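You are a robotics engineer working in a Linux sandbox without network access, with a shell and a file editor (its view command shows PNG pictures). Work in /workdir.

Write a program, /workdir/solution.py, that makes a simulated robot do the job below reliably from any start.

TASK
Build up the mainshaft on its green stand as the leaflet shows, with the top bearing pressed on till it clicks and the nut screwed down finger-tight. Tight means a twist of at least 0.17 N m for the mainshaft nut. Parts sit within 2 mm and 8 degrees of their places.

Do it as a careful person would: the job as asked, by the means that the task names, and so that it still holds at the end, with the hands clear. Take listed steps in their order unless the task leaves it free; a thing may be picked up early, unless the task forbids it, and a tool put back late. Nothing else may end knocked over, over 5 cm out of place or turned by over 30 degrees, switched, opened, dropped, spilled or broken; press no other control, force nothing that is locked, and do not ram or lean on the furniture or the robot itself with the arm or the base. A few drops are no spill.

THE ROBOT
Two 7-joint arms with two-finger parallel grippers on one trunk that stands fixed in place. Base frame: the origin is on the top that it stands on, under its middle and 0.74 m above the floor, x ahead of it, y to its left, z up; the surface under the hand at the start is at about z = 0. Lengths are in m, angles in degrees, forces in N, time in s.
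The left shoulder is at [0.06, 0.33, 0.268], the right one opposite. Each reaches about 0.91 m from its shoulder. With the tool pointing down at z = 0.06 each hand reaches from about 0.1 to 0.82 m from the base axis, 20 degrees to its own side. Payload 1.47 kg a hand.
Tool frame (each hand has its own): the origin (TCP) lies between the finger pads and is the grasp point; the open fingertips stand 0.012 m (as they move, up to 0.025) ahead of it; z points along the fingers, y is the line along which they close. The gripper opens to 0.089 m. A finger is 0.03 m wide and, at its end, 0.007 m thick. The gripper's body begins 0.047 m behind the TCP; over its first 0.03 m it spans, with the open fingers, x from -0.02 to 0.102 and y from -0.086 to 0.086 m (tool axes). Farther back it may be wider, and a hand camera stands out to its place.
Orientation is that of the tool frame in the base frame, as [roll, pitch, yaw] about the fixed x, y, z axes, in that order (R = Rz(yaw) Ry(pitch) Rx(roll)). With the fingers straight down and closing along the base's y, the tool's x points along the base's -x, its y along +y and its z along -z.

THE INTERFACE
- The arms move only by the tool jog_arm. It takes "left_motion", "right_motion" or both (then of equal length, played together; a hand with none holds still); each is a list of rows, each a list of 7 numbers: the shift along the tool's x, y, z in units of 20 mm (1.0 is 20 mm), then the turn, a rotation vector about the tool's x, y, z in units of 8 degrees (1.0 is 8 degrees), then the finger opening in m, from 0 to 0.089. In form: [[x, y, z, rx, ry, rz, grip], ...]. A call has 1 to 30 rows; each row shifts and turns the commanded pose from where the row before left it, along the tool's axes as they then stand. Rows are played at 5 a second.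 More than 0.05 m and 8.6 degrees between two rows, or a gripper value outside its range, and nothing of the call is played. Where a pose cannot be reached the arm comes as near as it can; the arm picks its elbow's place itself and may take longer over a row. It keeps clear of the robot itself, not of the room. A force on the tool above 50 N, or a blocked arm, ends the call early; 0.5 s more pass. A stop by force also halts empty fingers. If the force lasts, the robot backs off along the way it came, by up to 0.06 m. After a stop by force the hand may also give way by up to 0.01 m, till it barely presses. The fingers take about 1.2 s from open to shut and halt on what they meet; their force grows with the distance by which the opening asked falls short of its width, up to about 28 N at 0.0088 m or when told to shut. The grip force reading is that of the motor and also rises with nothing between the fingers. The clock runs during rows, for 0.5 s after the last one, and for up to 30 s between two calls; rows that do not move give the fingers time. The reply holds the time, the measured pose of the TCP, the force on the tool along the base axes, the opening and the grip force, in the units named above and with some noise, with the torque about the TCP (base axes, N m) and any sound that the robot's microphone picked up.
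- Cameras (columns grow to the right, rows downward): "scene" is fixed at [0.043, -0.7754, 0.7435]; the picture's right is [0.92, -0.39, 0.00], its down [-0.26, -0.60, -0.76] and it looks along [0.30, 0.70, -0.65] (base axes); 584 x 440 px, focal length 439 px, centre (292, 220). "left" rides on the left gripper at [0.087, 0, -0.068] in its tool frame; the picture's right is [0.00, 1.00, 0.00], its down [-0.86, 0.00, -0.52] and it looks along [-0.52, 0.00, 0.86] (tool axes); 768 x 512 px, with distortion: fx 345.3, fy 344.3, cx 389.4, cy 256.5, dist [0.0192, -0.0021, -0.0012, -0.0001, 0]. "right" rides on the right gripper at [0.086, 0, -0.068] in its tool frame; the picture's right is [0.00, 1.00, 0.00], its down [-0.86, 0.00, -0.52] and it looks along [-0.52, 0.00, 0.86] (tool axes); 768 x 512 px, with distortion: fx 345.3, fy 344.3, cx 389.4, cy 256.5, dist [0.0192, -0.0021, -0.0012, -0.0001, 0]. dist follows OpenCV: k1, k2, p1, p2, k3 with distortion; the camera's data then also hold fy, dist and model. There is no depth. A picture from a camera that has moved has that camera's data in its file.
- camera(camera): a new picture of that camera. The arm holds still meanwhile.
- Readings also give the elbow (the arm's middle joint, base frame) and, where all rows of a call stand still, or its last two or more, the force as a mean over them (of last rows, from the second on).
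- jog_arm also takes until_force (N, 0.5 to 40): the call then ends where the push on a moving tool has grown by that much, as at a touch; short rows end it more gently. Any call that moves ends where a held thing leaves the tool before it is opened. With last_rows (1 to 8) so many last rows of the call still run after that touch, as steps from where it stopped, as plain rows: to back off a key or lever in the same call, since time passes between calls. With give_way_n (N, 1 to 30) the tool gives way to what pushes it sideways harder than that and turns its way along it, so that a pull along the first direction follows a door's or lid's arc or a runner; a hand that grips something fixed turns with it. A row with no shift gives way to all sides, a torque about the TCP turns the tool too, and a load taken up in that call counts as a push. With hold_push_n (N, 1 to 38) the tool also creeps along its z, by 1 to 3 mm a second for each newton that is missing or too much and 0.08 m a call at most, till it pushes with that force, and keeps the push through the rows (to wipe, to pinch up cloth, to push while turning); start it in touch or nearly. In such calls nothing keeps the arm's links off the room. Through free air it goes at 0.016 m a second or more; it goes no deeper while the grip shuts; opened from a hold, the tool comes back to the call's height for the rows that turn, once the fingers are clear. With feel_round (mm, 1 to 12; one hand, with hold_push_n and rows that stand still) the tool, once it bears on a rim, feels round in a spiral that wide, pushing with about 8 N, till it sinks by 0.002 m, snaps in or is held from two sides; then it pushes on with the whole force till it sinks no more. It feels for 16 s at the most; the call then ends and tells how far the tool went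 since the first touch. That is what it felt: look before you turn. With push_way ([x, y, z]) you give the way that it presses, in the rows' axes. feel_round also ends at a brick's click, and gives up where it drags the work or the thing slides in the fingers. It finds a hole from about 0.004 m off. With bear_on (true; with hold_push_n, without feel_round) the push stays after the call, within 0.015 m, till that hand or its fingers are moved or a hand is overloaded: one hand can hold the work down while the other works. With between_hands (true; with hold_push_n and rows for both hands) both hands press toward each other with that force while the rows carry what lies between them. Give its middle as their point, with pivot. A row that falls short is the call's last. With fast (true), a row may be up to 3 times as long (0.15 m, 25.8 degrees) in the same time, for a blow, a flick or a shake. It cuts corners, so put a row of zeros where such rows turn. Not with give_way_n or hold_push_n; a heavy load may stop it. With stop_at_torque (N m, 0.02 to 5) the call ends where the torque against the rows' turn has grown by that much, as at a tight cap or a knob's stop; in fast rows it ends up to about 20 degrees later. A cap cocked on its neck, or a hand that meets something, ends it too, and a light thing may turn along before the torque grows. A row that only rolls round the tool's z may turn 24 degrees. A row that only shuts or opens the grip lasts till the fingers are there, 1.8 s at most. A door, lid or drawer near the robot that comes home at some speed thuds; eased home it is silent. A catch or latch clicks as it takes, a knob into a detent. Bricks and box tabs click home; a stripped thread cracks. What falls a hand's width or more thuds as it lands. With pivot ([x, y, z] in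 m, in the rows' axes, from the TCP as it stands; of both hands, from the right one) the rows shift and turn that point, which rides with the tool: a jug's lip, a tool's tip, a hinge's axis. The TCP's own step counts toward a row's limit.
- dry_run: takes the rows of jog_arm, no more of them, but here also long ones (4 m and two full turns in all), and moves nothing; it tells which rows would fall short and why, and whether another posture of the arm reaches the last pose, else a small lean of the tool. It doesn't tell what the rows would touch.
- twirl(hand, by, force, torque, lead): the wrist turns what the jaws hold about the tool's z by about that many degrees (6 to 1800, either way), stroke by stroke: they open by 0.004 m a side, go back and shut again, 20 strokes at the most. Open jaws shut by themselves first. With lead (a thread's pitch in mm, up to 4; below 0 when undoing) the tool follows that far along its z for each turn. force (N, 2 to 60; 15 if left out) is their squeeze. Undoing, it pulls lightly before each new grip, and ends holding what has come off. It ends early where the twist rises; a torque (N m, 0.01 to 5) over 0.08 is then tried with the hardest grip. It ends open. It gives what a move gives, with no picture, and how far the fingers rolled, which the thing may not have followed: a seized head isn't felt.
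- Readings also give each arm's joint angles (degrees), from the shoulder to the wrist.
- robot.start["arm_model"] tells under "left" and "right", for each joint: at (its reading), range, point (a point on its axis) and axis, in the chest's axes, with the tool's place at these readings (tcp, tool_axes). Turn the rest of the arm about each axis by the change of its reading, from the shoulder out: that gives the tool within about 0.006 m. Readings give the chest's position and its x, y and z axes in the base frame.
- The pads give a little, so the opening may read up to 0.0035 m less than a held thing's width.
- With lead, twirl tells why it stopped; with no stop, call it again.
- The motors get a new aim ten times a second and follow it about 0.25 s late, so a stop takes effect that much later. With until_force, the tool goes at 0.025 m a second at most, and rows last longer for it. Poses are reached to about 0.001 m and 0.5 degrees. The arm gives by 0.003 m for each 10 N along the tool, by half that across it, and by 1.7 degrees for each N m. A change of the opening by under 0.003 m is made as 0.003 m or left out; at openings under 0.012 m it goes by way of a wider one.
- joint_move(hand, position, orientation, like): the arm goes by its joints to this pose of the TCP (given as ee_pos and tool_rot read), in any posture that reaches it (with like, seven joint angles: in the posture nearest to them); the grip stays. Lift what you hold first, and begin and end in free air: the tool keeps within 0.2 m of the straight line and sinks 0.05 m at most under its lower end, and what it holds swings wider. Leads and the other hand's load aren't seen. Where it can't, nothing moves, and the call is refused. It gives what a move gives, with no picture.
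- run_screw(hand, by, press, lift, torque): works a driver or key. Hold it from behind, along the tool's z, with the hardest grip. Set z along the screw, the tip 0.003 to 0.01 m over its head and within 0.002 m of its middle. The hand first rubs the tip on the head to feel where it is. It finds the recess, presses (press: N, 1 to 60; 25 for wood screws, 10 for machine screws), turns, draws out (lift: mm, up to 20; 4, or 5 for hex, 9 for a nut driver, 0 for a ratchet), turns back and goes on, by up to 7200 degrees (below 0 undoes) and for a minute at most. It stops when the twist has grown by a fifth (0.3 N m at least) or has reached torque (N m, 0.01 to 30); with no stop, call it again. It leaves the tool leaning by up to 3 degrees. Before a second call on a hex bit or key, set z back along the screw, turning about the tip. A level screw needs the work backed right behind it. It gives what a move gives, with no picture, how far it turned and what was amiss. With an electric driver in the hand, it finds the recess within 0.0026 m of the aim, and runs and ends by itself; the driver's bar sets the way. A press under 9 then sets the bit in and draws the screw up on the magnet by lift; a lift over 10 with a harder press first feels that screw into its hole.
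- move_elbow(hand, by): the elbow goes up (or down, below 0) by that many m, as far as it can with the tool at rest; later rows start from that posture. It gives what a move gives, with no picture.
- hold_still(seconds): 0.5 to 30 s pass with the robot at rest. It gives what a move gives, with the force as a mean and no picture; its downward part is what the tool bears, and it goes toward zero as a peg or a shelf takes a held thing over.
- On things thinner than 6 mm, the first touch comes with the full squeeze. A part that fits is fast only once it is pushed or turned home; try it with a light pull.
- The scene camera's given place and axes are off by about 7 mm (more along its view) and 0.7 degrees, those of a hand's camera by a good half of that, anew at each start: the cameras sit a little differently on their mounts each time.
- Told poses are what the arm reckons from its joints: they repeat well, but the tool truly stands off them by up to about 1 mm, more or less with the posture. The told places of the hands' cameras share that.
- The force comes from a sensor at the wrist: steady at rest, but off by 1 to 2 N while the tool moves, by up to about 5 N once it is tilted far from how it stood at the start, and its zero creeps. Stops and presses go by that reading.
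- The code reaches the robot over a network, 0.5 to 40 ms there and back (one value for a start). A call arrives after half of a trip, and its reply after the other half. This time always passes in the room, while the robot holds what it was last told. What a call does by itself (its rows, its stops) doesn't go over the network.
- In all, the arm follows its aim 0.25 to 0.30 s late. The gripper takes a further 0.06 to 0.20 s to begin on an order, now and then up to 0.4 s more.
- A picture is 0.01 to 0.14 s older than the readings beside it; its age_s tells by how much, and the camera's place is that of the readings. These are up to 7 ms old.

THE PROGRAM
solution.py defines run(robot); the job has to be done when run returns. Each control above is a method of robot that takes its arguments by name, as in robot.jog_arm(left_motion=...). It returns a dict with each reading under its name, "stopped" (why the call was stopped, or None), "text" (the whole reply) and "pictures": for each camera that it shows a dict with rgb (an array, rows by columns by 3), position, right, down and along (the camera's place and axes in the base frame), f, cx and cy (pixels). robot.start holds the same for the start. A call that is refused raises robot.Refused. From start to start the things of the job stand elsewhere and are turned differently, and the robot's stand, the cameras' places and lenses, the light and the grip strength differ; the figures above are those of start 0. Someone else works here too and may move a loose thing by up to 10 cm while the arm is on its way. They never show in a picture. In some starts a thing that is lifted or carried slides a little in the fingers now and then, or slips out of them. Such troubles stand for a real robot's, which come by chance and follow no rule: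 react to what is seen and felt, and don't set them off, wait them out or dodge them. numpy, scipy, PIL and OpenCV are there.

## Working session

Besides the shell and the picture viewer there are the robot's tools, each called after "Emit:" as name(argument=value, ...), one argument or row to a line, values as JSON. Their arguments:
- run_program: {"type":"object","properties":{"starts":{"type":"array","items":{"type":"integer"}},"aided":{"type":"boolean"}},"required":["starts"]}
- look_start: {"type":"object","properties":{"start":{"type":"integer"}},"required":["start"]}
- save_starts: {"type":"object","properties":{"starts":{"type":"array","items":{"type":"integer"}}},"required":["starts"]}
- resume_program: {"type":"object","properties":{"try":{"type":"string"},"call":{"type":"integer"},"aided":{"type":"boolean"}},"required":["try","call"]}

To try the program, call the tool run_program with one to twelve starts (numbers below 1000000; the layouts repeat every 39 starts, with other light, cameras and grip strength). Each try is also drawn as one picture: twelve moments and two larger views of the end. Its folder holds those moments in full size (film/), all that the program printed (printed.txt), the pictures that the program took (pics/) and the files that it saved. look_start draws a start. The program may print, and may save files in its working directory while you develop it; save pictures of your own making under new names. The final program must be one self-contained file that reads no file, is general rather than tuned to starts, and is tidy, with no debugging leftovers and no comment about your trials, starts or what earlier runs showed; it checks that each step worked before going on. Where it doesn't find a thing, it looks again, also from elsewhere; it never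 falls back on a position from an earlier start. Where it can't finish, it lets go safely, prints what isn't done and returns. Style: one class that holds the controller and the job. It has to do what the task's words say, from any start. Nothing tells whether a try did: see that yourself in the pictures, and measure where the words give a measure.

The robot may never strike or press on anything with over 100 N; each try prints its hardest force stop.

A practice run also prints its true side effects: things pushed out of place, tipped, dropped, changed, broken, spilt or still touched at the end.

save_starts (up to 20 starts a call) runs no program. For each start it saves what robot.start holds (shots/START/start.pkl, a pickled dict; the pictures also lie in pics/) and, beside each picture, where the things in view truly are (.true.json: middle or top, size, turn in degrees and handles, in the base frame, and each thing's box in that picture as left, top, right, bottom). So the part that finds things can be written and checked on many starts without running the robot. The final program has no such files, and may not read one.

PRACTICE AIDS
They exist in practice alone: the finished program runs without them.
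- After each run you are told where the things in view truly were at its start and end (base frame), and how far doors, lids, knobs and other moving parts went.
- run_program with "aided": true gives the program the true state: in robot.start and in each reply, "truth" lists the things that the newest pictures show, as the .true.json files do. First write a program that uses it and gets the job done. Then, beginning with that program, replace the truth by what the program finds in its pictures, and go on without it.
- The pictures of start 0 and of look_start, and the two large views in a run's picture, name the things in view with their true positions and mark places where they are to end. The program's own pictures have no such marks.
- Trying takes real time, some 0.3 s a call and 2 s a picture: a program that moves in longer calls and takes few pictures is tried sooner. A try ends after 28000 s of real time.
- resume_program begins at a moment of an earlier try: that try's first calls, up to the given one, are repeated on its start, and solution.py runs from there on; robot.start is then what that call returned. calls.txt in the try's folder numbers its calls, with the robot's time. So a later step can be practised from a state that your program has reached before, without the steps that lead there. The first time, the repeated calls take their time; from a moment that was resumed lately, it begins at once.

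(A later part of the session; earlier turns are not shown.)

View /workdir/m.png

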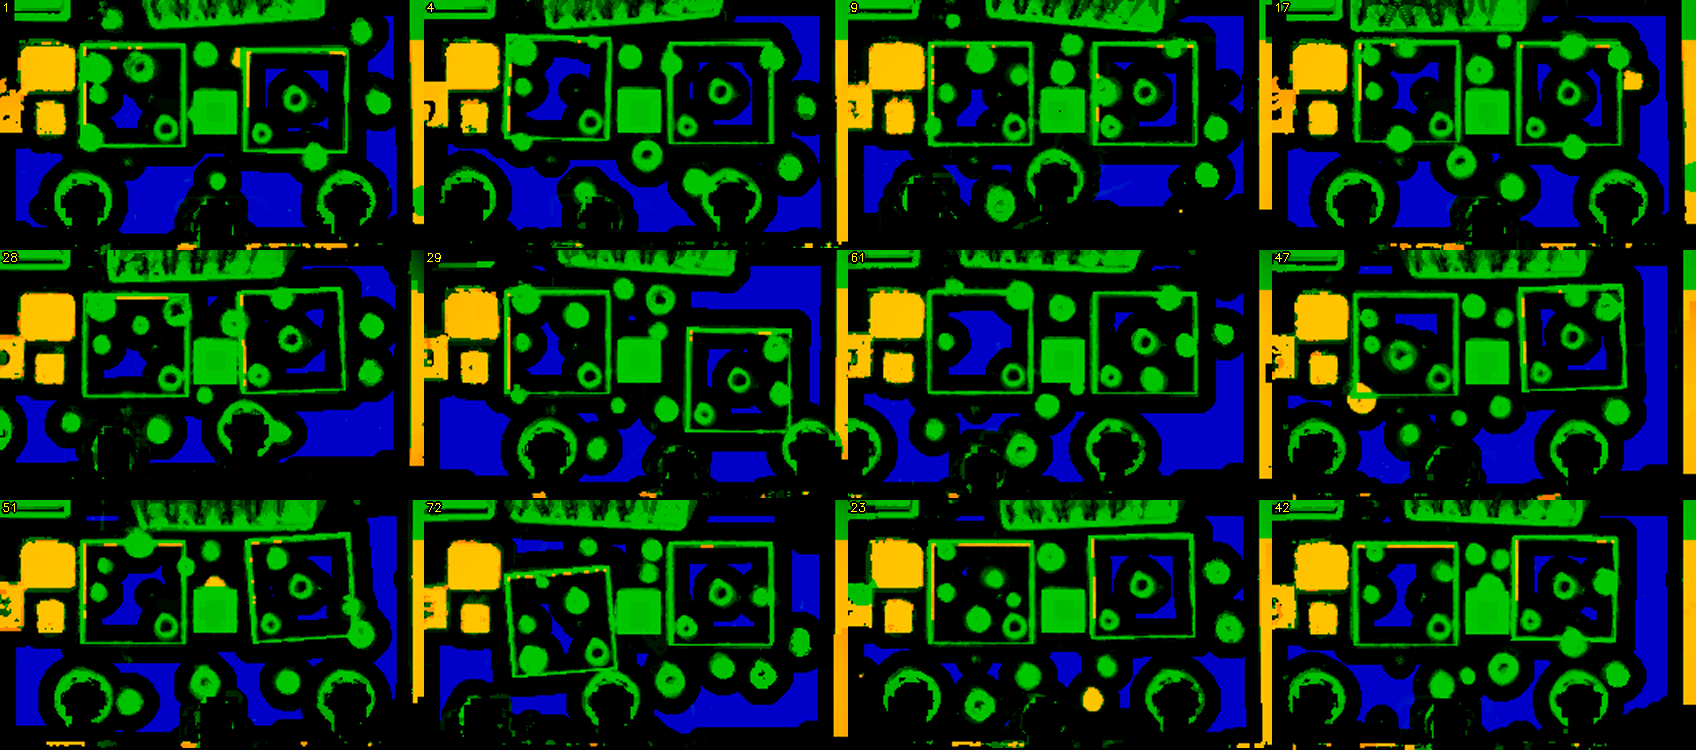

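```bash
cd /workdir; ls; wc -l src/*.py dev/*.py; cat src/a_head.py
```

```text
dev
m.png
m2.png
mont.py
o0.txt
o1.txt
p.txt
pics
runs
shots
solution.py
src
start0
t.py
t2.py
t_list.py
   116 src/a_head.py
   319 src/b_motion.py
   164 src/c1_views.py
    76 src/c2_calib.py
   103 src/c3_fit.py
   226 src/c4_find.py
   110 src/d_grasp.py
   125 src/e_job.py
    91 dev/base.py
    16 dev/cam.py
    21 dev/close.py
    18 dev/e1.py
    31 dev/e2.py
    35 dev/e3.py
    56 dev/e4.py
    16 dev/ident.py
    13 dev/offline.py
    13 dev/show.py
    42 dev/sv.py
    15 dev/truth.py
    97 dev/x1.py
    66 dev/x2.py
    28 dev/x3.py
  1797 total
"""Builds up the gearbox mainshaft on its stand with a two-armed robot."""
import heapq
from collections import Counter
from types import SimpleNamespace as Record

import cv2
import numpy as np
from scipy import ndimage
from scipy.optimize import least_squares
from scipy.spatial.transform import Rotation

HANDS = ("left", "right")
UP = np.array([0.0, 0.0, 1.0])
WIDE = 0.089

# The leaflet's steps, each with the height at which the part's underside comes to rest.
STEPS = (("copper", 0.054), ("needle", 0.058), ("red", 0.058), ("brass", 0.078), ("hub", 0.084),
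         ("shift", 0.081), ("brass", 0.102), ("needle", 0.102), ("blue", 0.102), ("yellow", 0.128),
         ("spacer", 0.145), ("green", 0.157), ("bearing", 0.173), ("washer", 0.187), ("nut", 0.190))

# Width, height, and how far above its underside the fingertips take hold of a part.
KINDS = {
    "copper": Record(name="copper thrust ring", width=0.042, height=0.004, hold=-0.001),
    "needle": Record(name="needle bearing", width=0.031, height=0.026, hold=0.013),
    "red": Record(name="red-ringed gear", width=0.057, height=0.026, hold=0.008),
    "brass": Record(name="brass synchro ring", width=0.050, height=0.006, hold=-0.001),
    "hub": Record(name="synchro hub", width=0.045, height=0.018, hold=0.007),
    "shift": Record(name="shift sleeve", width=0.060, height=0.024, hold=0.013),
    "blue": Record(name="blue-ringed gear", width=0.052, height=0.025, hold=0.014),
    "yellow": Record(name="yellow-ringed gear", width=0.047, height=0.017, hold=0.006),
    "spacer": Record(name="distance sleeve", width=0.034, height=0.012, hold=0.003),
    "green": Record(name="green-ringed gear", width=0.040, height=0.015, hold=0.004),
    "bearing": Record(name="mainshaft bearing", width=0.047, height=0.014, hold=0.003),
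    "washer": Record(name="lock washer", width=0.031, height=0.003, hold=-0.001),
    "nut": Record(name="mainshaft nut", width=0.024, height=0.013, hold=0.003),
}
# Each kind's shape in mm: the rings that make it up (bore radius, outer radius, bottom, top), and the
# circles that show as edges (radius, height, weight).
SHAPES = {
    "copper": (((13, 21, 0, 4),), ((20.5, 4, 1), (13.2, 4, 1), (20.7, 0.2, 0.8), (13.2, 0.2, 0.8))),
    "needle": (((13.2, 15.5, 0, 26),), ((15.4, 26, 1), (13.3, 26, 0.7), (15.4, 0, 1))),
    "red": (((15.9, 28.5, 0, 18), (15.9, 20, 18, 26)), ((15.9, 26, 1), (20, 26, 0.8), (23.4, 20, 0.8), (28.5, 0, 0.2))),
    "brass": (((20.3, 24.7, 0, 6),), ((20.3, 6, 1), (20.3, 0, 1), (24.7, 6, 0.5), (24.7, 0, 0.4))),
    "hub": (((13, 22.2, 0, 18),), ((22.2, 18, 1), (13, 18, 0.8), (22.2, 0, 0.8))),
    "shift": (((22.9, 29.8, 0, 24),), ((22.9, 24, 1), (26.2, 24, 0.4), (29.5, 22.5, 0.8), (29.7, 0.3, 0.6), (23, 0.3, 0.6))),
    "blue": (((15.8, 26, 6, 25),), ((22.6, 25, 1), (17.8, 25, 1), (15.8, 25, 0.7), (26, 6, 0.2))),
    "yellow": (((12.9, 23.3, 0, 17),), ((20.5, 17, 1), (15.4, 17, 1), (12.9, 17, 0.5), (23.3, 0, 0.2))),
    "spacer": (((13.2, 16.9, 0, 12),), ((13.4, 12, 1), (16.4, 12, 1), (16.8, 0.2, 0.6), (13.3, 0.2, 0.6))),
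    "green": (((13, 20, 0, 15),), ((17.5, 15, 1), (13.9, 15, 1), (20, 0, 0.2))),
    "bearing": (((10.2, 23.4, 0, 14),), ((20, 14, 1), (13.6, 14, 1), (10.4, 14, 0.8), (22.8, 14, 0.7), (23.3, 0.3, 0.4))),
    "washer": (((8.3, 15.4, 0, 3),), ((15.2, 3, 1), (8.4, 3, 1), (15.2, 0, 1), (8.4, 0, 1))),
    "nut": (((7.4, 11.9, 0, 13),), ((7.4, 13, 1), (11.9, 13, 1.5), (11.9, 0, 0.6))),
    "tip": (((0, 8, 0, 20),), ((7.7, 20, 3),)),
}
# A circle on each kind's top (radius and height in mm), and its colour there beside the grey bench's:
# the logarithms of red and of blue over green, and the least and the most of the brightness.
FACES = {
    "copper": (17, 4, 0.48, -0.48, -1.3, 1), "needle": (14.2, 26, -0.02, 0.05, -3, -0.5),
    "red": (22, 20, 0.73, -0.05, -1.3, 1), "brass": (22, 6, 0.23, -0.73, -1.3, 1),
    "hub": (17.5, 18, -0.04, 0.08, -3, -0.3), "shift": (25, 24, 0, 0, -0.8, 1),
    "blue": (20.2, 25, -0.44, 0.52, -1.3, 1), "yellow": (17.5, 17, 0.16, -1.1, -1.3, 1),
    "spacer": (14.7, 12, 0, 0, -0.7, 1), "green": (15.5, 15, -0.7, -0.5, -1.3, 1),
    "bearing": (16.5, 14, 0, 0.02, -3, -0.3), "washer": (12, 3, -0.03, 0.07, -3, -0.5),
    "nut": (10, 13, 0, 0, -0.7, 1),
}
BLACK = ("needle", "hub", "washer")
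SPLINED = ("hub", "yellow", "green")
SHAFT_TOP = 0.208
SPLINE_TOP = 0.173
BOARD = 0.009
PEDESTAL = 0.008
WOOD = (0.13, -0.2)
NOTHING = (np.zeros((0, 3)), np.zeros(0))
PALM = 0.047
LENS = np.array([0.087, 0.0, -0.068])
GAZE = np.array([[0.0, 1.0, 0.0], [-0.857, 0.0, -0.515], [-0.515, 0.0, 0.857]])

# Balls that fill an arm: joint, axis and distance along it, axis and distance aside, radius.
NEAR_BALLS = ((1, 2, 0.0, 1, 0.0, 0.05), (1, 2, 0.0, 1, 0.045, 0.05), (1, 2, 0.0, 1, 0.085, 0.05),
              (1, 2, 0.07, 1, 0.08, 0.048), (1, 2, 0.115, 1, 0.04, 0.048), (1, 2, 0.15, 1, 0.0, 0.047),
              (1, 2, 0.2, 1, 0.0, 0.046), (1, 2, 0.25, 1, 0.0, 0.046))
ELBOW_BALLS = ((3, 4, 0.0, 3, 0.0, 0.048), (3, 4, 0.0, 3, -0.045, 0.046), (3, 4, 0.0, 3, -0.085, 0.046),
               (4, 4, -0.3, 3, -0.07, 0.044), (4, 4, -0.26, 3, -0.03, 0.043), (4, 4, -0.22, 3, 0.0, 0.042))
FAR_BALLS = ((4, 4, -0.17, 5, 0.0, 0.04), (4, 4, -0.12, 5, -0.035, 0.032), (4, 4, -0.08, 5, -0.06, 0.03),
             (4, 4, -0.04, 5, -0.06, 0.032), (4, 4, 0.0, 5, -0.055, 0.04), (4, 4, 0.0, 5, 0.0, 0.043))
# Balls that fill the wrist, the gripper's body and its camera: place in the tool frame, radius.
BODY_BALLS = ((0, 0, -0.27, 0.041), (0, 0, -0.235, 0.041), (0, 0, -0.2, 0.041), (0, 0, -0.165, 0.041),
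              (0, 0, -0.13, 0.039), (0, 0.02, -0.1, 0.032), (0, -0.02, -0.1, 0.032),
              (0, 0, -0.07, 0.023), (0, 0.03, -0.07, 0.023), (0, -0.03, -0.07, 0.023),
              (0.085, 0, -0.068, 0.021), (0.058, 0, -0.098, 0.014))
# Balls that fill a finger: x, y from its pad outward, z from its tip, radius.
FINGER_BALLS = ((0, 0.024, -0.06, 0.02), (0, 0.012, -0.04, 0.017),
                (-0.009, 0.005, -0.02, 0.006), (0.009, 0.005, -0.02, 0.006),
                (-0.0115, 0.0035, -0.0035, 0.0035), (0, 0.0035, -0.0035, 0.0035),
                (0.0115, 0.0035, -0.0035, 0.0035))


class MainshaftBuilder:
    """The controller of both arms and the job that it does."""

    def __init__(self, robot):
        self.robot = robot
        self.state = robot.start
        self.arms = {hand: self.read_arm(hand) for hand in HANDS}
        self.random = np.random.default_rng(0)
        self.sounds = ""
        self.stand = None
        self.stack_top = 0.0
        self.free_ahead = 0.0
        self.views = []
        self.parts = []
        self.boards = []
        self.clutter = np.zeros((0, 4))
        self.bare = np.zeros((0, 3))
        self.needed = [name for name, _ in STEPS]
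```

```bash
cd /workdir; cat src/b_motion.py
```

```text
    # ------------------------------------------------------------------ geometry

    @staticmethod
    def unit(vector):
        return vector / np.maximum(np.linalg.norm(vector, axis=-1, keepdims=True), 1e-12)

    @staticmethod
    def turn(axis, degrees):
        return Rotation.from_rotvec(np.radians(degrees) * np.asarray(axis, float)).as_matrix()

    @staticmethod
    def angle(a, b):
        """Degrees between two unit vectors."""
        return float(np.degrees(np.arccos(np.clip(a @ b, -1, 1))))

    @classmethod
    def swing(cls, a, b):
        """The smallest rotation that takes the unit vector a to b."""
        about = np.cross(a, b)
        if np.linalg.norm(about) < 1e-9:
            about = np.cross(a, (0.8, 0.6, 0.0))
        return cls.turn(cls.unit(about), cls.angle(a, b))

    @classmethod
    def down(cls, yaw, pitch=0.0):
        """Tool axes with the fingers down; the camera looks toward yaw, and pitch lowers it."""
        return cls.turn(UP, yaw) @ cls.turn((0, 1, 0), -pitch) @ np.diag([-1.0, 1.0, -1.0])

    @staticmethod
    def tip_reach(opening):
        """How far the fingertips stand ahead of the TCP at this opening."""
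        return float(np.sqrt(0.055 ** 2 - (opening / 2 - 0.009) ** 2)) - 0.030

    # ---------------------------------------------------------------- kinematics

    def read_arm(self, hand):
        model = self.state["arm_model"][hand]
        chest = np.array(self.state["chest position"])
        return Record(at=np.array(model["at"]), range=np.array(model["range"]),
                      point=np.array(model["point"]) + chest, axis=self.unit(np.array(model["axis"])),
                      tcp=np.array(model["tcp"]) + chest,
                      axes=Rotation.from_matrix(np.array(model["tool_axes"]).T).as_matrix(),
                      side=1 if hand == "right" else -1,
                      spin=np.sign(np.dot(model["axis"][6], model["tool_axes"][2])), aim=self.pose(hand), opening=WIDE,
                      held=None, mount=np.zeros(6), grey=None, shaft=None, over_shaft=None)

    def pose(self, hand):
        return (np.array(self.state[hand + "_ee_pos"]),
                Rotation.from_euler("xyz", self.state[hand + "_tool_rot"], degrees=True).as_matrix())

    def joints(self, hand):
        return np.array(self.state[hand + "_joint angles"])

    def chain(self, hand, q):
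        """Joint points, joint axes, TCP and tool axes for each posture in q."""
        arm, q = self.arms[hand], np.atleast_2d(q)
        rot, shift = np.broadcast_to(np.eye(3), (len(q), 3, 3)), np.zeros((len(q), 3))
        points, axes = np.empty((2, len(q), 7, 3))
        for i in range(7):
            points[:, i], axes[:, i] = rot @ arm.point[i] + shift, rot @ arm.axis[i]
            rot = rot @ Rotation.from_rotvec(np.outer(np.radians(q[:, i] - arm.at[i]), arm.axis[i])).as_matrix()
            shift = points[:, i] - rot @ arm.point[i]
        return points, axes, rot @ arm.tcp + shift, rot @ arm.axes

    def solve(self, hand, place, axes, seeds, keep_elbow=False, rounds=30):
        """Postures near the seeds that reach the poses, and which of them are valid."""
        q = np.array(np.atleast_2d(seeds), float)
        for _ in range(rounds):
            points, about, tcp, rot = self.chain(hand, q)
            twist = Rotation.from_matrix(axes @ rot.transpose(0, 2, 1)).as_rotvec()
            error = np.hstack([place - tcp, 0.3 * twist])
            jac = np.concatenate([np.cross(about, tcp[:, None] - points), 0.3 * about], axis=2)
            if keep_elbow:
                jac[:, 2] = 0
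            gram = jac.transpose(0, 2, 1) @ jac + 1e-4 * np.eye(6)
            step = np.degrees(jac @ np.linalg.solve(gram, error[..., None]))[..., 0]
            q += step / np.maximum(1, np.abs(step).max(axis=1, keepdims=True) / 30)
        if keep_elbow:
            q[:, ::2] = (q[:, ::2] + 180) % 360 - 180
        limits = self.arms[hand].range
        inside = ((q > limits[:, 0] + 3) & (q < limits[:, 1] - 3)).all(axis=1)
        return q, inside & (np.linalg.norm(error, axis=1) < 3e-4)

    def postures(self, hand, places, axes, swivels=(0,), wrists=(0,)):
        """Postures that reach the given poses, with the index of the pose that each reaches."""
        arm = self.arms[hand]
        places, axes = np.atleast_2d(places), np.reshape(axes, (-1, 3, 3))
        way = places - 0.2 * axes[:, :, 2] - arm.point[0]
        bearing = arm.side * np.degrees(np.arctan2(way[:, 1], way[:, 0]))
        seeds = np.array([[b - swivel, -10, swivel, 130, wrist, 50 if abs(wrist) < 120 else -30, 0]
                          for b in bearing for swivel in swivels for wrist in wrists])
        index = np.repeat(np.arange(len(places)), len(swivels) * len(wrists))
        q, valid = self.solve(hand, places[index], axes[index], seeds, keep_elbow=True)
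        return q[valid], index[valid]

    # ----------------------------------------------------------------- clearance

    def hand_balls(self, hand, places, axes, opening, with_load=True):
        """Middles and radii of the balls that fill the hand at each of these poses."""
        reach = self.tip_reach(opening)
        balls = list(BODY_BALLS) + [(x, side * (y + opening / 2), z + reach, radius)
                                    for x, y, z, radius in FINGER_BALLS for side in (-1, 1)]
        load = self.arms[hand].held
        if load is not None and with_load:
            kind = KINDS[load.kind]
            balls.append((*load.centre, np.hypot(kind.width, kind.height) / 2))
        balls = np.array(balls)
        return places[:, None] + balls[:, :3] @ axes.transpose(0, 2, 1), balls[:, 3]

    def link_balls(self, hand, points, about, table):
        joint, first, along, second, aside, radius = np.array(table).T
        offset = along[:, None] * about[:, first.astype(int)] + aside[:, None] * about[:, second.astype(int)]
        return points[:, joint.astype(int)] + self.arms[hand].side * offset, radius

    @staticmethod
    def post_distance(points, posts):
        """Distance of points from the nearest upright cylinder (x, y, radius, top)."""
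        if not len(posts):
            return np.full(points.shape[:-1], 1.0)
        aside = np.hypot(points[..., :1] - posts[:, 0], points[..., 1:2] - posts[:, 1]) - posts[:, 2]
        above = points[..., 2:] - posts[:, 3]
        outside = np.hypot(np.maximum(aside, 0), np.maximum(above, 0))
        return (outside + np.minimum(np.maximum(aside, above), 0)).min(axis=-1)

    def fixed_posts(self):
        """The robot's own columns, and the stand with all that is on it, as upright cylinders."""
        posts = [(0, 0, 0.05, 0.06), (0.03, 0, 0.038, 0.105), (-0.025, 0, 0.038, 0.105), (-0.08, 0, 0.038, 0.105)]
        for arm in self.arms.values():
            x, y = arm.point[0, :2]
            posts += [(x, y, 0.047, 0.27), (x, y, 0.063, 0.011), (x - 0.065, y, 0.028, 0.05)]
        if self.stand is None:
            posts.append((0.3, -0.1, 0.5, SHAFT_TOP))
        else:
            x, y = self.stand
            posts += [(x, y, 0.0125, SHAFT_TOP), (x, y, 0.027, 0.032), (x, y, 0.022, 0.054),
                      (x, y, 0.03, self.stack_top), (x - 0.03, y, 0.007, 0.027)]
            posts += [(x + a, y + b, 0.008, 0.017) for a in (-0.037, 0.037) for b in (-0.037, 0.037)]
        return np.array(posts)

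    def part_posts(self, without=None):
        posts = []
        for part in self.parts:
            if part is not without:
                kind, lean = KINDS[part.kind], np.hypot(*part.axis[:2])
                top = part.centre[2] + (kind.height * abs(part.axis[2]) + kind.width * lean) / 2
                posts.append((*part.centre[:2], (kind.width + kind.height * lean * 0.6) / 2, top))
        return np.array(posts).reshape(-1, 4)

    def side_wall(self):
        """How far to the left the bench is free of the wall at its end."""
        return 0.65 if self.stand is None else max(0.65, self.stand[1] + 1.03)

    def room_distance(self, points):
        """Distance of points from the fixed things: columns, mast, stand, leaflets and walls."""
        foot, mast = np.array([-0.005, 0, 0.1]), self.unit(np.array([-0.2, 0, 0.9]))
        offset = points - foot
        from_mast = np.linalg.norm(offset - np.maximum(offset @ mast, 0)[..., None] * mast, axis=-1) - 0.025
        front = max(self.free_ahead, 0.19 + (self.stand[0] if self.stand is not None else 0.23))
        from_leaflet = np.maximum(0.8 * (front - points[..., 0]) + 0.6 * points[..., 2], points[..., 2] - 0.275)
        from_wall = np.minimum(0.7 - points[..., 0], self.side_wall() - points[..., 1])
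        return np.min([self.post_distance(points, self.fixed_posts()), from_mast, from_leaflet, from_wall], axis=0)

    def clearance(self, hand, q, opening=None, floor=None):
        """The least gap between the arm in each posture and the robot and the room.

        Without a floor, the other arm is taken as parked and the hand is only held against the robot.
        """
        points, about, tcp, axes = self.chain(hand, q)
        opening = self.arms[hand].opening if opening is None else opening
        near, near_r = self.link_balls(hand, points, about, NEAR_BALLS)
        elbow, elbow_r = self.link_balls(hand, points, about, ELBOW_BALLS)
        far, far_r = self.link_balls(hand, points, about, FAR_BALLS)
        grip, grip_r = self.hand_balls(hand, tcp, axes, opening, with_load=floor is not None)
        outer, outer_r = np.concatenate([far, grip], axis=1), np.r_[far_r, grip_r]
        moving, moving_r = np.concatenate([near[:, 5:], elbow, outer], axis=1), np.r_[near_r[5:], elbow_r, outer_r]
        other = HANDS[hand == "left"]
        points, about, tcp, axes = self.chain(other, self.rest(other) if floor is None else self.joints(other))
        links, links_r = self.link_balls(other, points, about, NEAR_BALLS + ELBOW_BALLS + FAR_BALLS)
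        fist, fist_r = self.hand_balls(other, tcp, axes, WIDE)

        def gap(a, a_radius, b, b_radius):
            square = (a * a).sum(-1)[:, :, None] + (b * b).sum(-1)[:, None] - 2 * a @ b.transpose(0, 2, 1)
            return (np.sqrt(np.maximum(square, 0)) - a_radius[:, None] - b_radius).min(axis=(1, 2))

        gaps = [gap(outer, outer_r, near, near_r),
                gap(grip[:, 5:], grip_r[5:], far[:, :3], far_r[:3]),
                gap(moving, moving_r, np.concatenate([links, fist], axis=1), np.r_[links_r, fist_r]) - 0.025,
                (self.room_distance(moving) - moving_r)[:, :-len(grip_r) + 5 if floor is None else None].min(axis=1),
                (elbow[..., 2] - elbow_r).min(axis=1) - 0.25, (far[..., 2] - far_r).min(axis=1) - 0.08]
        if floor is not None:
            gaps.append((grip[..., 2] - grip_r).min(axis=1) - floor)
            gaps.append((self.post_distance(grip, self.clutter) - grip_r).min(axis=1))
        return np.min(gaps, axis=0)

    # -------------------------------------------------------------------- motion

    def note(self, reply):
        self.state = reply
        self.sounds += "".join(line for line in reply["text"].splitlines() if line.startswith("heard"))
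        return reply

    def rows(self, hand, place, axes, opening, stride):
        """Rows that lead straight from the commanded pose to this one."""
        start, rot = self.arms[hand].aim
        twist = Rotation.from_matrix(rot.T @ axes).as_rotvec()
        count = max(1, int(np.ceil(max(np.linalg.norm(place - start) / stride,
                                       np.degrees(np.linalg.norm(twist)) / 8))))
        rows = []
        for _ in range(count):
            rows.append([*map(float, rot.T @ (place - start) / count / 0.02),
                         *map(float, np.degrees(twist) / count / 8), float(opening)])
            rot = rot @ Rotation.from_rotvec(twist / count).as_matrix()
        return rows

    def move(self, hand, place=None, axes=None, opening=None, stride=0.04, **options):
        """Moves the tool along a straight line; tells whether it got there without a stop."""
        arm = self.arms[hand]
        place = arm.aim[0] if place is None else np.asarray(place, float)
        axes = arm.aim[1] if axes is None else axes
        arm.opening = arm.opening if opening is None else float(np.clip(opening, 0, WIDE))
        rows = self.rows(hand, place, axes, arm.opening, stride)
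        for first in range(0, len(rows), 30):
            if self.note(self.robot.jog_arm(**{hand + "_motion": rows[first:first + 30]}, **options))["stopped"]:
                arm.aim = self.pose(hand)
                return False
        arm.aim = (place, axes)
        return np.linalg.norm(self.pose(hand)[0] - place) < 0.004

    def move_exactly(self, hand, place, axes=None):
        """Moves there, then works off the sideways error that the joints' play leaves."""
        arm = self.arms[hand]
        if not self.move(hand, place, axes, stride=0.02):
            return False
        for _ in range(5):
            error = (place - self.pose(hand)[0]) * (1, 1, 0)
            if np.linalg.norm(error) < 0.00035:
                break
            arm.aim = (place - 0.7 * error, arm.aim[1])
            self.move(hand, place)
        return True

    def free_way(self, hand, a, b, margin):
        """Whether the joints can go straight from a to b, with the tool near its straight line."""
        share = np.linspace(0, 1, int(np.abs(b - a).max() / 3) + 3)[:, None]
        q = a + share * (b - a)
        tcp = self.chain(hand, q)[2]
        if (np.linalg.norm(tcp - tcp[0] - share * (tcp[-1] - tcp[0]), axis=1).max() > 0.15
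                or tcp[:, 2].min() < min(tcp[0, 2], tcp[-1, 2]) - 0.025):
            return False
        gap = self.clearance(hand, q, floor=0.03)
        from_ends = 0.1 * np.minimum(np.linalg.norm(tcp - tcp[0], axis=1), np.linalg.norm(tcp - tcp[-1], axis=1))
        return bool((gap >= np.minimum(margin, min(gap[0], gap[-1]) - 0.002 + from_ends)).all())

    def route(self, hand, goal, margin=0.03):
        """Postures that lead from the present one to the goal through free air, or None."""
        start, limits = self.joints(hand), self.arms[hand].range
        if self.free_way(hand, start, goal, margin):
            return [goal]
        for count, spread in ((200, (10, 15, 0, 15, 0, 0, 0)), (400, (25, 25, 0, 25, 0, 8, 30)), (500, (25,) * 7)):
            aside = self.random.normal(0, spread, (count, 7))
            aside[:, 5] -= aside[:, 1] + aside[:, 3]
            vias = start + self.random.choice(np.linspace(0, 1, 5), (count, 1)) * (goal - start) + aside
            vias = np.clip(vias, limits[:, 0] + 5, limits[:, 1] - 5)
            vias = vias[self.clearance(hand, vias, floor=0.1) > margin + 0.01][:count // 4]
            nodes = np.vstack([start, goal, vias])
            cost = np.linalg.norm((nodes[:, None] - nodes) * (1, 1, 1, 1, 0.7, 0.7, 0.4), axis=2) + 15
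            queue, reached = [(0.0, 0.0, (0,))], set()
            for _ in range(4 * count):
                if not queue:
                    break
                _, spent, path = heapq.heappop(queue)
                last = path[-1]
                if last in reached or (last and not self.free_way(hand, nodes[path[-2]], nodes[last], margin)):
                    continue
                if last == 1:
                    return list(nodes[list(path[1:])])
                reached.add(last)
                for i in set(range(len(nodes))) - reached:
                    heapq.heappush(queue, (spent + cost[last, i] + (i != 1) * cost[i, 1],
                                           spent + cost[last, i], path + (i,)))
        return None

    def swing_to(self, hand, q):
        """Moves by the joints to a posture; tells whether it got there."""
        _, _, (place,), (axes,) = self.chain(hand, q)
        try:
            self.note(self.robot.joint_move(
                hand=hand, position=place.tolist(), like=q.tolist(),
                orientation=Rotation.from_matrix(axes).as_euler("xyz", degrees=True).tolist()))
        except self.robot.Refused as why:
            print("refused", hand, self.joints(hand), q.round(), why)  # DEBUG
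            return False
        self.arms[hand].aim = self.pose(hand) if self.state["stopped"] else (place, axes)
        return not self.state["stopped"] and np.abs(self.joints(hand) - q).max() < 20

    def travel(self, hand, goal):
        """Takes the arm to a posture through free air; tells whether it got there."""
        for _ in range(4):
            way = self.route(hand, goal)
            if way is None:
                return False
            if all(self.swing_to(hand, q) for q in way):
                return True
            if self.state["stopped"]:
                break
        return False

    def rest(self, hand):
        """The posture in which an arm is folded away on its own side, short of the wall."""
        room = (self.side_wall() - 0.15 - self.arms[hand].point[0, 1]) / 0.35
        first = -np.degrees(np.arcsin(room)) if hand == "left" and room < 1 else -100
        return np.array([first, -25, 0, 135, 0, 70, np.clip(self.joints(hand)[6], -90, 90)])

    def parked(self, hand):
        return np.abs(self.joints(hand) - self.rest(hand))[:6].max() < 12

    def park(self, hand):
        return self.parked(hand) or self.travel(hand, self.rest(hand))
```

```bash
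cd /workdir; cat src/c1_views.py src/c2_calib.py
```

```text
    # ------------------------------------------------------------------ pictures

    def blockers(self, hand, q):
        """Middles and radii of the balls that can hide the bench from this hand's camera."""
        fixed = [(x, y, z, radius * 1.05) for x, y, radius, top in self.fixed_posts() if radius < 0.1
                 for z in np.arange(0, top - 0.6 * radius, radius)]
        fixed += [(-0.005 - 0.22 * rise, 0, 0.1 + rise, 0.027) for rise in np.arange(0, 0.4, 0.03)]
        middles, radii = [np.tile(np.array(fixed)[:, :3], (len(q), 1, 1))], [np.array(fixed)[:, 3]]
        for name, arm in self.arms.items():
            points, about, tcp, axes = self.chain(name, q if name == hand else np.tile(self.joints(name), (len(q), 1)))
            links, links_r = self.link_balls(name, points, about, NEAR_BALLS + ELBOW_BALLS + FAR_BALLS)
            fist, fist_r = self.hand_balls(name, tcp, axes, arm.opening)
            kept = (np.linalg.norm(fist[0] - tcp[0] - axes[0] @ LENS, axis=1) > 0.05) | (name != hand)
            middles += [links, fist[:, kept]]
            radii += [links_r, np.maximum(fist_r[kept], 0.004 + fist_r[kept] * 0.9)]
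        return np.concatenate(middles, axis=1), np.concatenate(radii)

    @staticmethod
    def hidden(eye, points, middles, radii):
        """Which of the points lie behind a ball, as seen from the eye."""
        rays, offsets = points - eye, middles - eye
        length = np.linalg.norm(rays, axis=-1, keepdims=True)
        along = (rays / length) @ offsets.T
        return ((along > 0) & (along < length) & ((offsets ** 2).sum(axis=1) - along ** 2 < radii ** 2)).any(axis=-1)

    def picture(self, hand):
        shot = self.robot.camera(camera=hand)["pictures"][hand]
        middles, radii = self.blockers(hand, self.joints(hand)[None])
        view = Record(hand=hand, rgb=np.asarray(shot["rgb"]), blockers=(middles[0], radii),
                      told=(np.array(shot["position"]), np.array([shot["right"], shot["down"], shot["along"]])),
                      focal=np.array([shot["f"], shot["fy"]]), centre=np.array([shot["cx"], shot["cy"]]),
                      dist=np.array(shot["dist"]))
        view.eye, view.axes = self.mounted(view, self.arms[hand].mount)
        return view

    @staticmethod
    def mounted(view, mount):
        """The camera's place and axes, set right by the shift and turn of its mount."""
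        eye, axes = view.told
        return eye + mount[:3] @ axes, Rotation.from_rotvec(mount[3:]).as_matrix() @ axes

    @staticmethod
    def project(view, points):
        """Pixels at which the points show."""
        local = (points - view.eye) @ view.axes.T
        depth = np.maximum(local[..., 2], 1e-3)
        x, y = np.clip(local[..., 0] / depth, -2, 2), np.clip(local[..., 1] / depth, -2, 2)
        k1, k2, p1, p2, k3 = view.dist
        square = x * x + y * y
        scale = 1 + square * (k1 + square * (k2 + square * k3))
        return view.centre + view.focal * np.stack([x * scale + 2 * p1 * x * y + p2 * (square + 2 * x * x),
                                                    y * scale + 2 * p2 * x * y + p1 * (square + 2 * y * y)], axis=-1)

    @staticmethod
    def rays(view, pixels):
        """Unit rays through these pixels, in the camera's axes."""
        matrix = np.array([[view.focal[0], 0, view.centre[0]], [0, view.focal[1], view.centre[1]], [0, 0, 1]])
        flat = cv2.undistortPoints(np.reshape(pixels, (-1, 1, 2)).astype(float), matrix, view.dist)[:, 0]
        return np.c_[flat, np.ones(len(flat))] / np.sqrt(1 + (flat ** 2).sum(axis=1, keepdims=True))

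    @staticmethod
    def sample(image, pixels):
        """The image's values at these pixels."""
        count = pixels.size // 2
        padded = np.zeros((count // 256 + 1, 256, 2), np.float32)
        padded.reshape(-1, 2)[:count] = pixels.reshape(-1, 2)
        values = cv2.remap(image, padded, None, cv2.INTER_LINEAR, borderMode=cv2.BORDER_REPLICATE)
        return values.reshape(-1, *image.shape[2:])[:count].reshape(*pixels.shape[:-1], *image.shape[2:])

    def shows(self, view, points):
        """Which of the points are in the picture, with nothing of the robot or the stand before them."""
        pixels = self.project(view, points)
        inside = ((pixels > 3) & (pixels < np.array(view.rgb.shape[1::-1]) - 4)).all(axis=-1)
        return inside & ~self.hidden(view.eye, points, *view.blockers)

    @staticmethod
    def grid(low, high, step, height):
        """Points of a level grid; rows run along x, columns along y."""
        x, y = np.meshgrid(np.arange(low[0], high[0], step), np.arange(low[1], high[1], step), indexing="ij")
        return np.stack([x, y, np.full(x.shape, float(height))], axis=-1)

    def from_above(self, view, image, points):
        """The image as it lies on a level grid, and where the grid is in sight."""
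        coarse = self.shows(view, points[::4, ::4]).astype(np.uint8)
        seen = cv2.erode(coarse, np.ones((2, 2), np.uint8), anchor=(0, 0)).repeat(4, axis=0).repeat(4, axis=1)
        return self.sample(image, self.project(view, points)), seen[:len(points), :points.shape[1]] > 0

    def look_over(self, hand, cells, height, most, enough=0.04):
        """Takes the pictures that together show these points of the bench best; returns them."""
        arm, views = self.arms[hand], []
        spots = self.grid(cells.min(axis=0) - 0.1, cells.max(axis=0) + 0.11, 0.1, height).reshape(-1, 3)
        spots[:, :2] += self.random.uniform(-0.03, 0.03, (len(spots), 2))
        spots = spots[(np.linalg.norm((spots - arm.point[0])[:, :2], axis=1) < 0.55) & (spots[:, 0] > 0)]
        if not len(spots):
            return views
        bearings = np.degrees(np.arctan2(*(spots - arm.point[0])[:, 1::-1].T))
        axes = np.array([self.down(bearing + yaw, pitch) for bearing in bearings
                         for yaw, pitch in ((180, -25), (180, 0), (90, -20), (-90, -20), (30, -25), (-30, -25))])
        q, _ = self.postures(hand, spots.repeat(6, axis=0) - axes @ LENS, axes)
        q = q[(np.abs(q[:, [3, 4, 6]]) < (165, 60, 165)).all(axis=1)]
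        if len(q):
            q = q[self.clearance(hand, q, floor=0.06) > 0.035]
        if not len(q):
            return views
        (middles, radii), (_, _, places, axes) = self.blockers(hand, q), self.chain(hand, q)
        worth = np.zeros((len(q), len(cells)))
        for i, eye in enumerate(places + axes @ LENS):
            local = (cells - eye) @ axes[i] @ GAZE.T
            inside = (np.abs(local[:, :2]) < local[:, 2:] * (1.0, 0.64)).all(axis=1)
            worth[i] = inside * ~self.hidden(eye, cells, middles[i], radii + 0.004) * self.unit(eye - cells)[:, 2] ** 4
        need = np.ones(len(cells))
        while len(views) < most and (worth @ need).max() > enough * len(cells) ** 0.5 * 10:
            best = np.argmax(worth @ need / (1 + np.abs(q - self.joints(hand)).max(axis=1) / 800))
            if self.travel(hand, q[best]):
                views.append(self.picture(hand))
                need *= 1 - 0.85 * worth[best]
            worth[best] = 0
        return views

    # ------------------------------------------------------ the stand and the shaft

    def green_plate(self, view):
        """The place in a picture that is most like the stand's green square, and how like it is."""
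        points = self.grid((0.05, -0.65), (0.48, 0.4), 0.002, 0.01)
        rgb, seen = self.from_above(view, cv2.GaussianBlur(view.rgb.astype(np.float32), (0, 0), 1.2), points)
        seen[[0, -1]] = seen[:, [0, -1]] = False
        red, green, blue = np.moveaxis(rgb + 6, -1, 0)
        mask = ((green > 1.12 * red) & (green > 1.03 * blue)).astype(np.float32)
        inside, outside = mask * seen, np.maximum(mask, ~seen).astype(np.float32)

        def band(image, small, large):
            sums = [cv2.boxFilter(image, -1, (side, side), normalize=False, borderType=cv2.BORDER_REPLICATE)
                    for side in (small, large)]
            return (sums[1] - sums[0]) / (large ** 2 - small ** 2)

        likeness = band(inside, 29, 49) - 2 * band(outside, 53, 63)
        best = np.unravel_index(np.argmax(likeness), likeness.shape)
        return points[best][:2], likeness[best]

    def find_stand(self):
        for attempt in range(4):
            for hand in ("right", "left"):
                side = -self.arms[hand].side
                middle = np.array([0.27, side * (0.12, 0.33)[attempt % 2]])
                for view in self.look_over(hand, self.grid(middle - 0.12, middle + 0.13, 0.04, 0).reshape(-1, 3),
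                                           0.42, 1 + attempt // 2, 0):
                    self.views.append(view)
                    place, likeness = self.green_plate(view)
                    if likeness > 0.45:
                        self.stand = place
                        return
        raise RuntimeError("the green stand was not found")

    def circle_shaft(self, hand):
        """Pictures of the shaft from all sides, for which only the wrist turns."""
        arm = self.arms[hand]
        arm.shaft = self.stand
        plans = self.shaft_plans(hand, Record(centre=np.zeros(3), axis=-UP), 0.16)
        arm.over_shaft = len(plans) > 10
        views = []
        for wrist in np.arange(-150, 151, 60) if arm.over_shaft else ():
            if self.travel(hand, np.r_[plans[0].hover[:6], wrist]):
                views.append(self.picture(hand))
        return views

    def bench_grid(self, step, height):
        """A level grid over the part of the bench on which the parts may lie."""
        x, y = self.stand
        return self.grid((-0.06, y - 0.52), (x + 0.28, y + 0.54), step, height)

    def bench_grey(self, views):
        """The colour that the grey bench has in these pictures."""
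        points = self.bench_grid(0.01, 0).reshape(-1, 3)
        colours = np.vstack([self.sample(view.rgb, self.project(view, points))[self.shows(view, points)]
                             for view in views]) + 8.0
        warmth = colours[:, 0] / colours[:, 2]
        return np.median(colours[warmth < np.percentile(warmth, 45)], axis=0)

    def tint(self, view, colours):
        """Colours beside the bench's: the logarithms of red and of blue over green, and of the brightness."""
        return np.log((colours + 8.0) / self.arms[view.hand].grey) @ np.array([[1, 0, 1 / 3], [-1, -1, 1 / 3], [0, 1, 1 / 3]])

    def common_marks(self, views):
        """Marks on the bench that show in two pictures: both indices, and the pixels in each."""
        points, flats, marks = self.bench_grid(0.001, 0.004), [], []
        for view in views:
            flat, seen = self.from_above(view, np.log(view.rgb.mean(axis=2, dtype=np.float32) + 12), points)
            fine = cv2.GaussianBlur(flat, (0, 0), 1.2) - cv2.GaussianBlur(flat, (0, 0), 6)
            seen &= self.unit(view.eye - points)[..., 2] > 0.6
            flats.append(((128 + 127 * np.tanh(fine / 0.15)).astype(np.uint8),
                          cv2.erode(seen.astype(np.uint8), np.ones((25, 25), np.uint8), borderValue=0)))
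        for i, j in zip(*np.triu_indices(len(views), 1)):
            (a, in_a), (b, in_b) = flats[i], flats[j]
            here = cv2.goodFeaturesToTrack(a, 150, 0.002, 14, mask=in_a & in_b, blockSize=9)
            if here is None:
                continue
            there = cv2.calcOpticalFlowPyrLK(a, b, here, None, winSize=(21, 21), maxLevel=2)[0]
            window = np.mgrid[-9:10:2, -9:10:2].reshape(2, -1).T
            patches = [self.sample(image.astype(np.float32), at + window) for image, at in ((a, here), (b, there))]
            alike = np.prod([self.unit(p - p.mean(axis=1, keepdims=True)) for p in patches], axis=0).sum(axis=1)
            good = (alike > 0.85) & (np.linalg.norm(there - here, axis=2)[:, 0] < 25)
            pixels = [self.project(views[k], points[0, 0] + 0.001 * np.c_[at[good, 0, ::-1], np.zeros(good.sum())])
                      for k, at in ((i, here), (j, there))]
            marks += [(i, j, *pair) for pair in np.hstack(pixels)]
        return np.array(marks).reshape(-1, 6)

    def calibrate(self, hand, views, exact):
        """Finds how the camera sits on its mount: the rays to a mark must meet, most of them on the bench.

        The first views, as many as exact tells, differ by a turn of the wrist alone and count most.
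        """
        marks = self.common_marks(views)
        index = marks[:, :2].astype(int).T
        local = [self.rays(views[0], marks[:, 2:4]), self.rays(views[0], marks[:, 4:6])]
        weight = np.where((index < exact).all(axis=0), 1 / 0.0002, 1 / 0.0008)

        def meeting(mount):
            eyes, axes = map(np.array, zip(*(self.mounted(view, mount) for view in views)))
            a, b = (np.einsum("ni,nij->nj", rays, axes[k]) for rays, k in zip(local, index))
            across, base = np.cross(a, b), eyes[index[1]] - eyes[index[0]]
            length = (np.cross(base, b) * across).sum(axis=1) / (across * across).sum(axis=1)
            return (base * self.unit(across)).sum(axis=1), eyes[index[0], 2] + length * a[:, 2], np.linalg.norm(across, axis=1)

        def errors(mount, level):
            gap, height, spread = meeting(mount)
            return np.r_[gap * weight, level * (height - ground) * spread / 0.0008, mount / (0.004, 0.004, 0.008, 0.007, 0.007, 0.007)]

        mount, ground = np.zeros(6), 0.0
        mount = least_squares(errors, mount, args=(0,), loss="soft_l1", x_scale=0.001).x
        heights = meeting(mount)[1]
        counts = ndimage.gaussian_filter1d(np.histogram(heights, np.arange(-0.02, 0.0301, 0.0005))[0].astype(float), 2)
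        level = -0.01975 + 0.0005 * np.argmax(np.sqrt(counts[:-18] * counts[18:]))
        ground = BOARD * (heights > level + BOARD / 2)
        on_ground = np.abs(heights - level - ground) < 0.003
        mount = least_squares(errors, mount, args=(on_ground,), loss="soft_l1", x_scale=0.001).x
        mount = least_squares(errors, mount, args=(on_ground,), loss="cauchy", x_scale=0.001).x
        self.dbg = (meeting(mount), weight, on_ground, level, ground)  # DEBUG
        self.arms[hand].mount, self.arms[hand].grey = mount, self.bench_grey(views)
        for view in views:
            view.eye, view.axes = self.mounted(view, mount)
```

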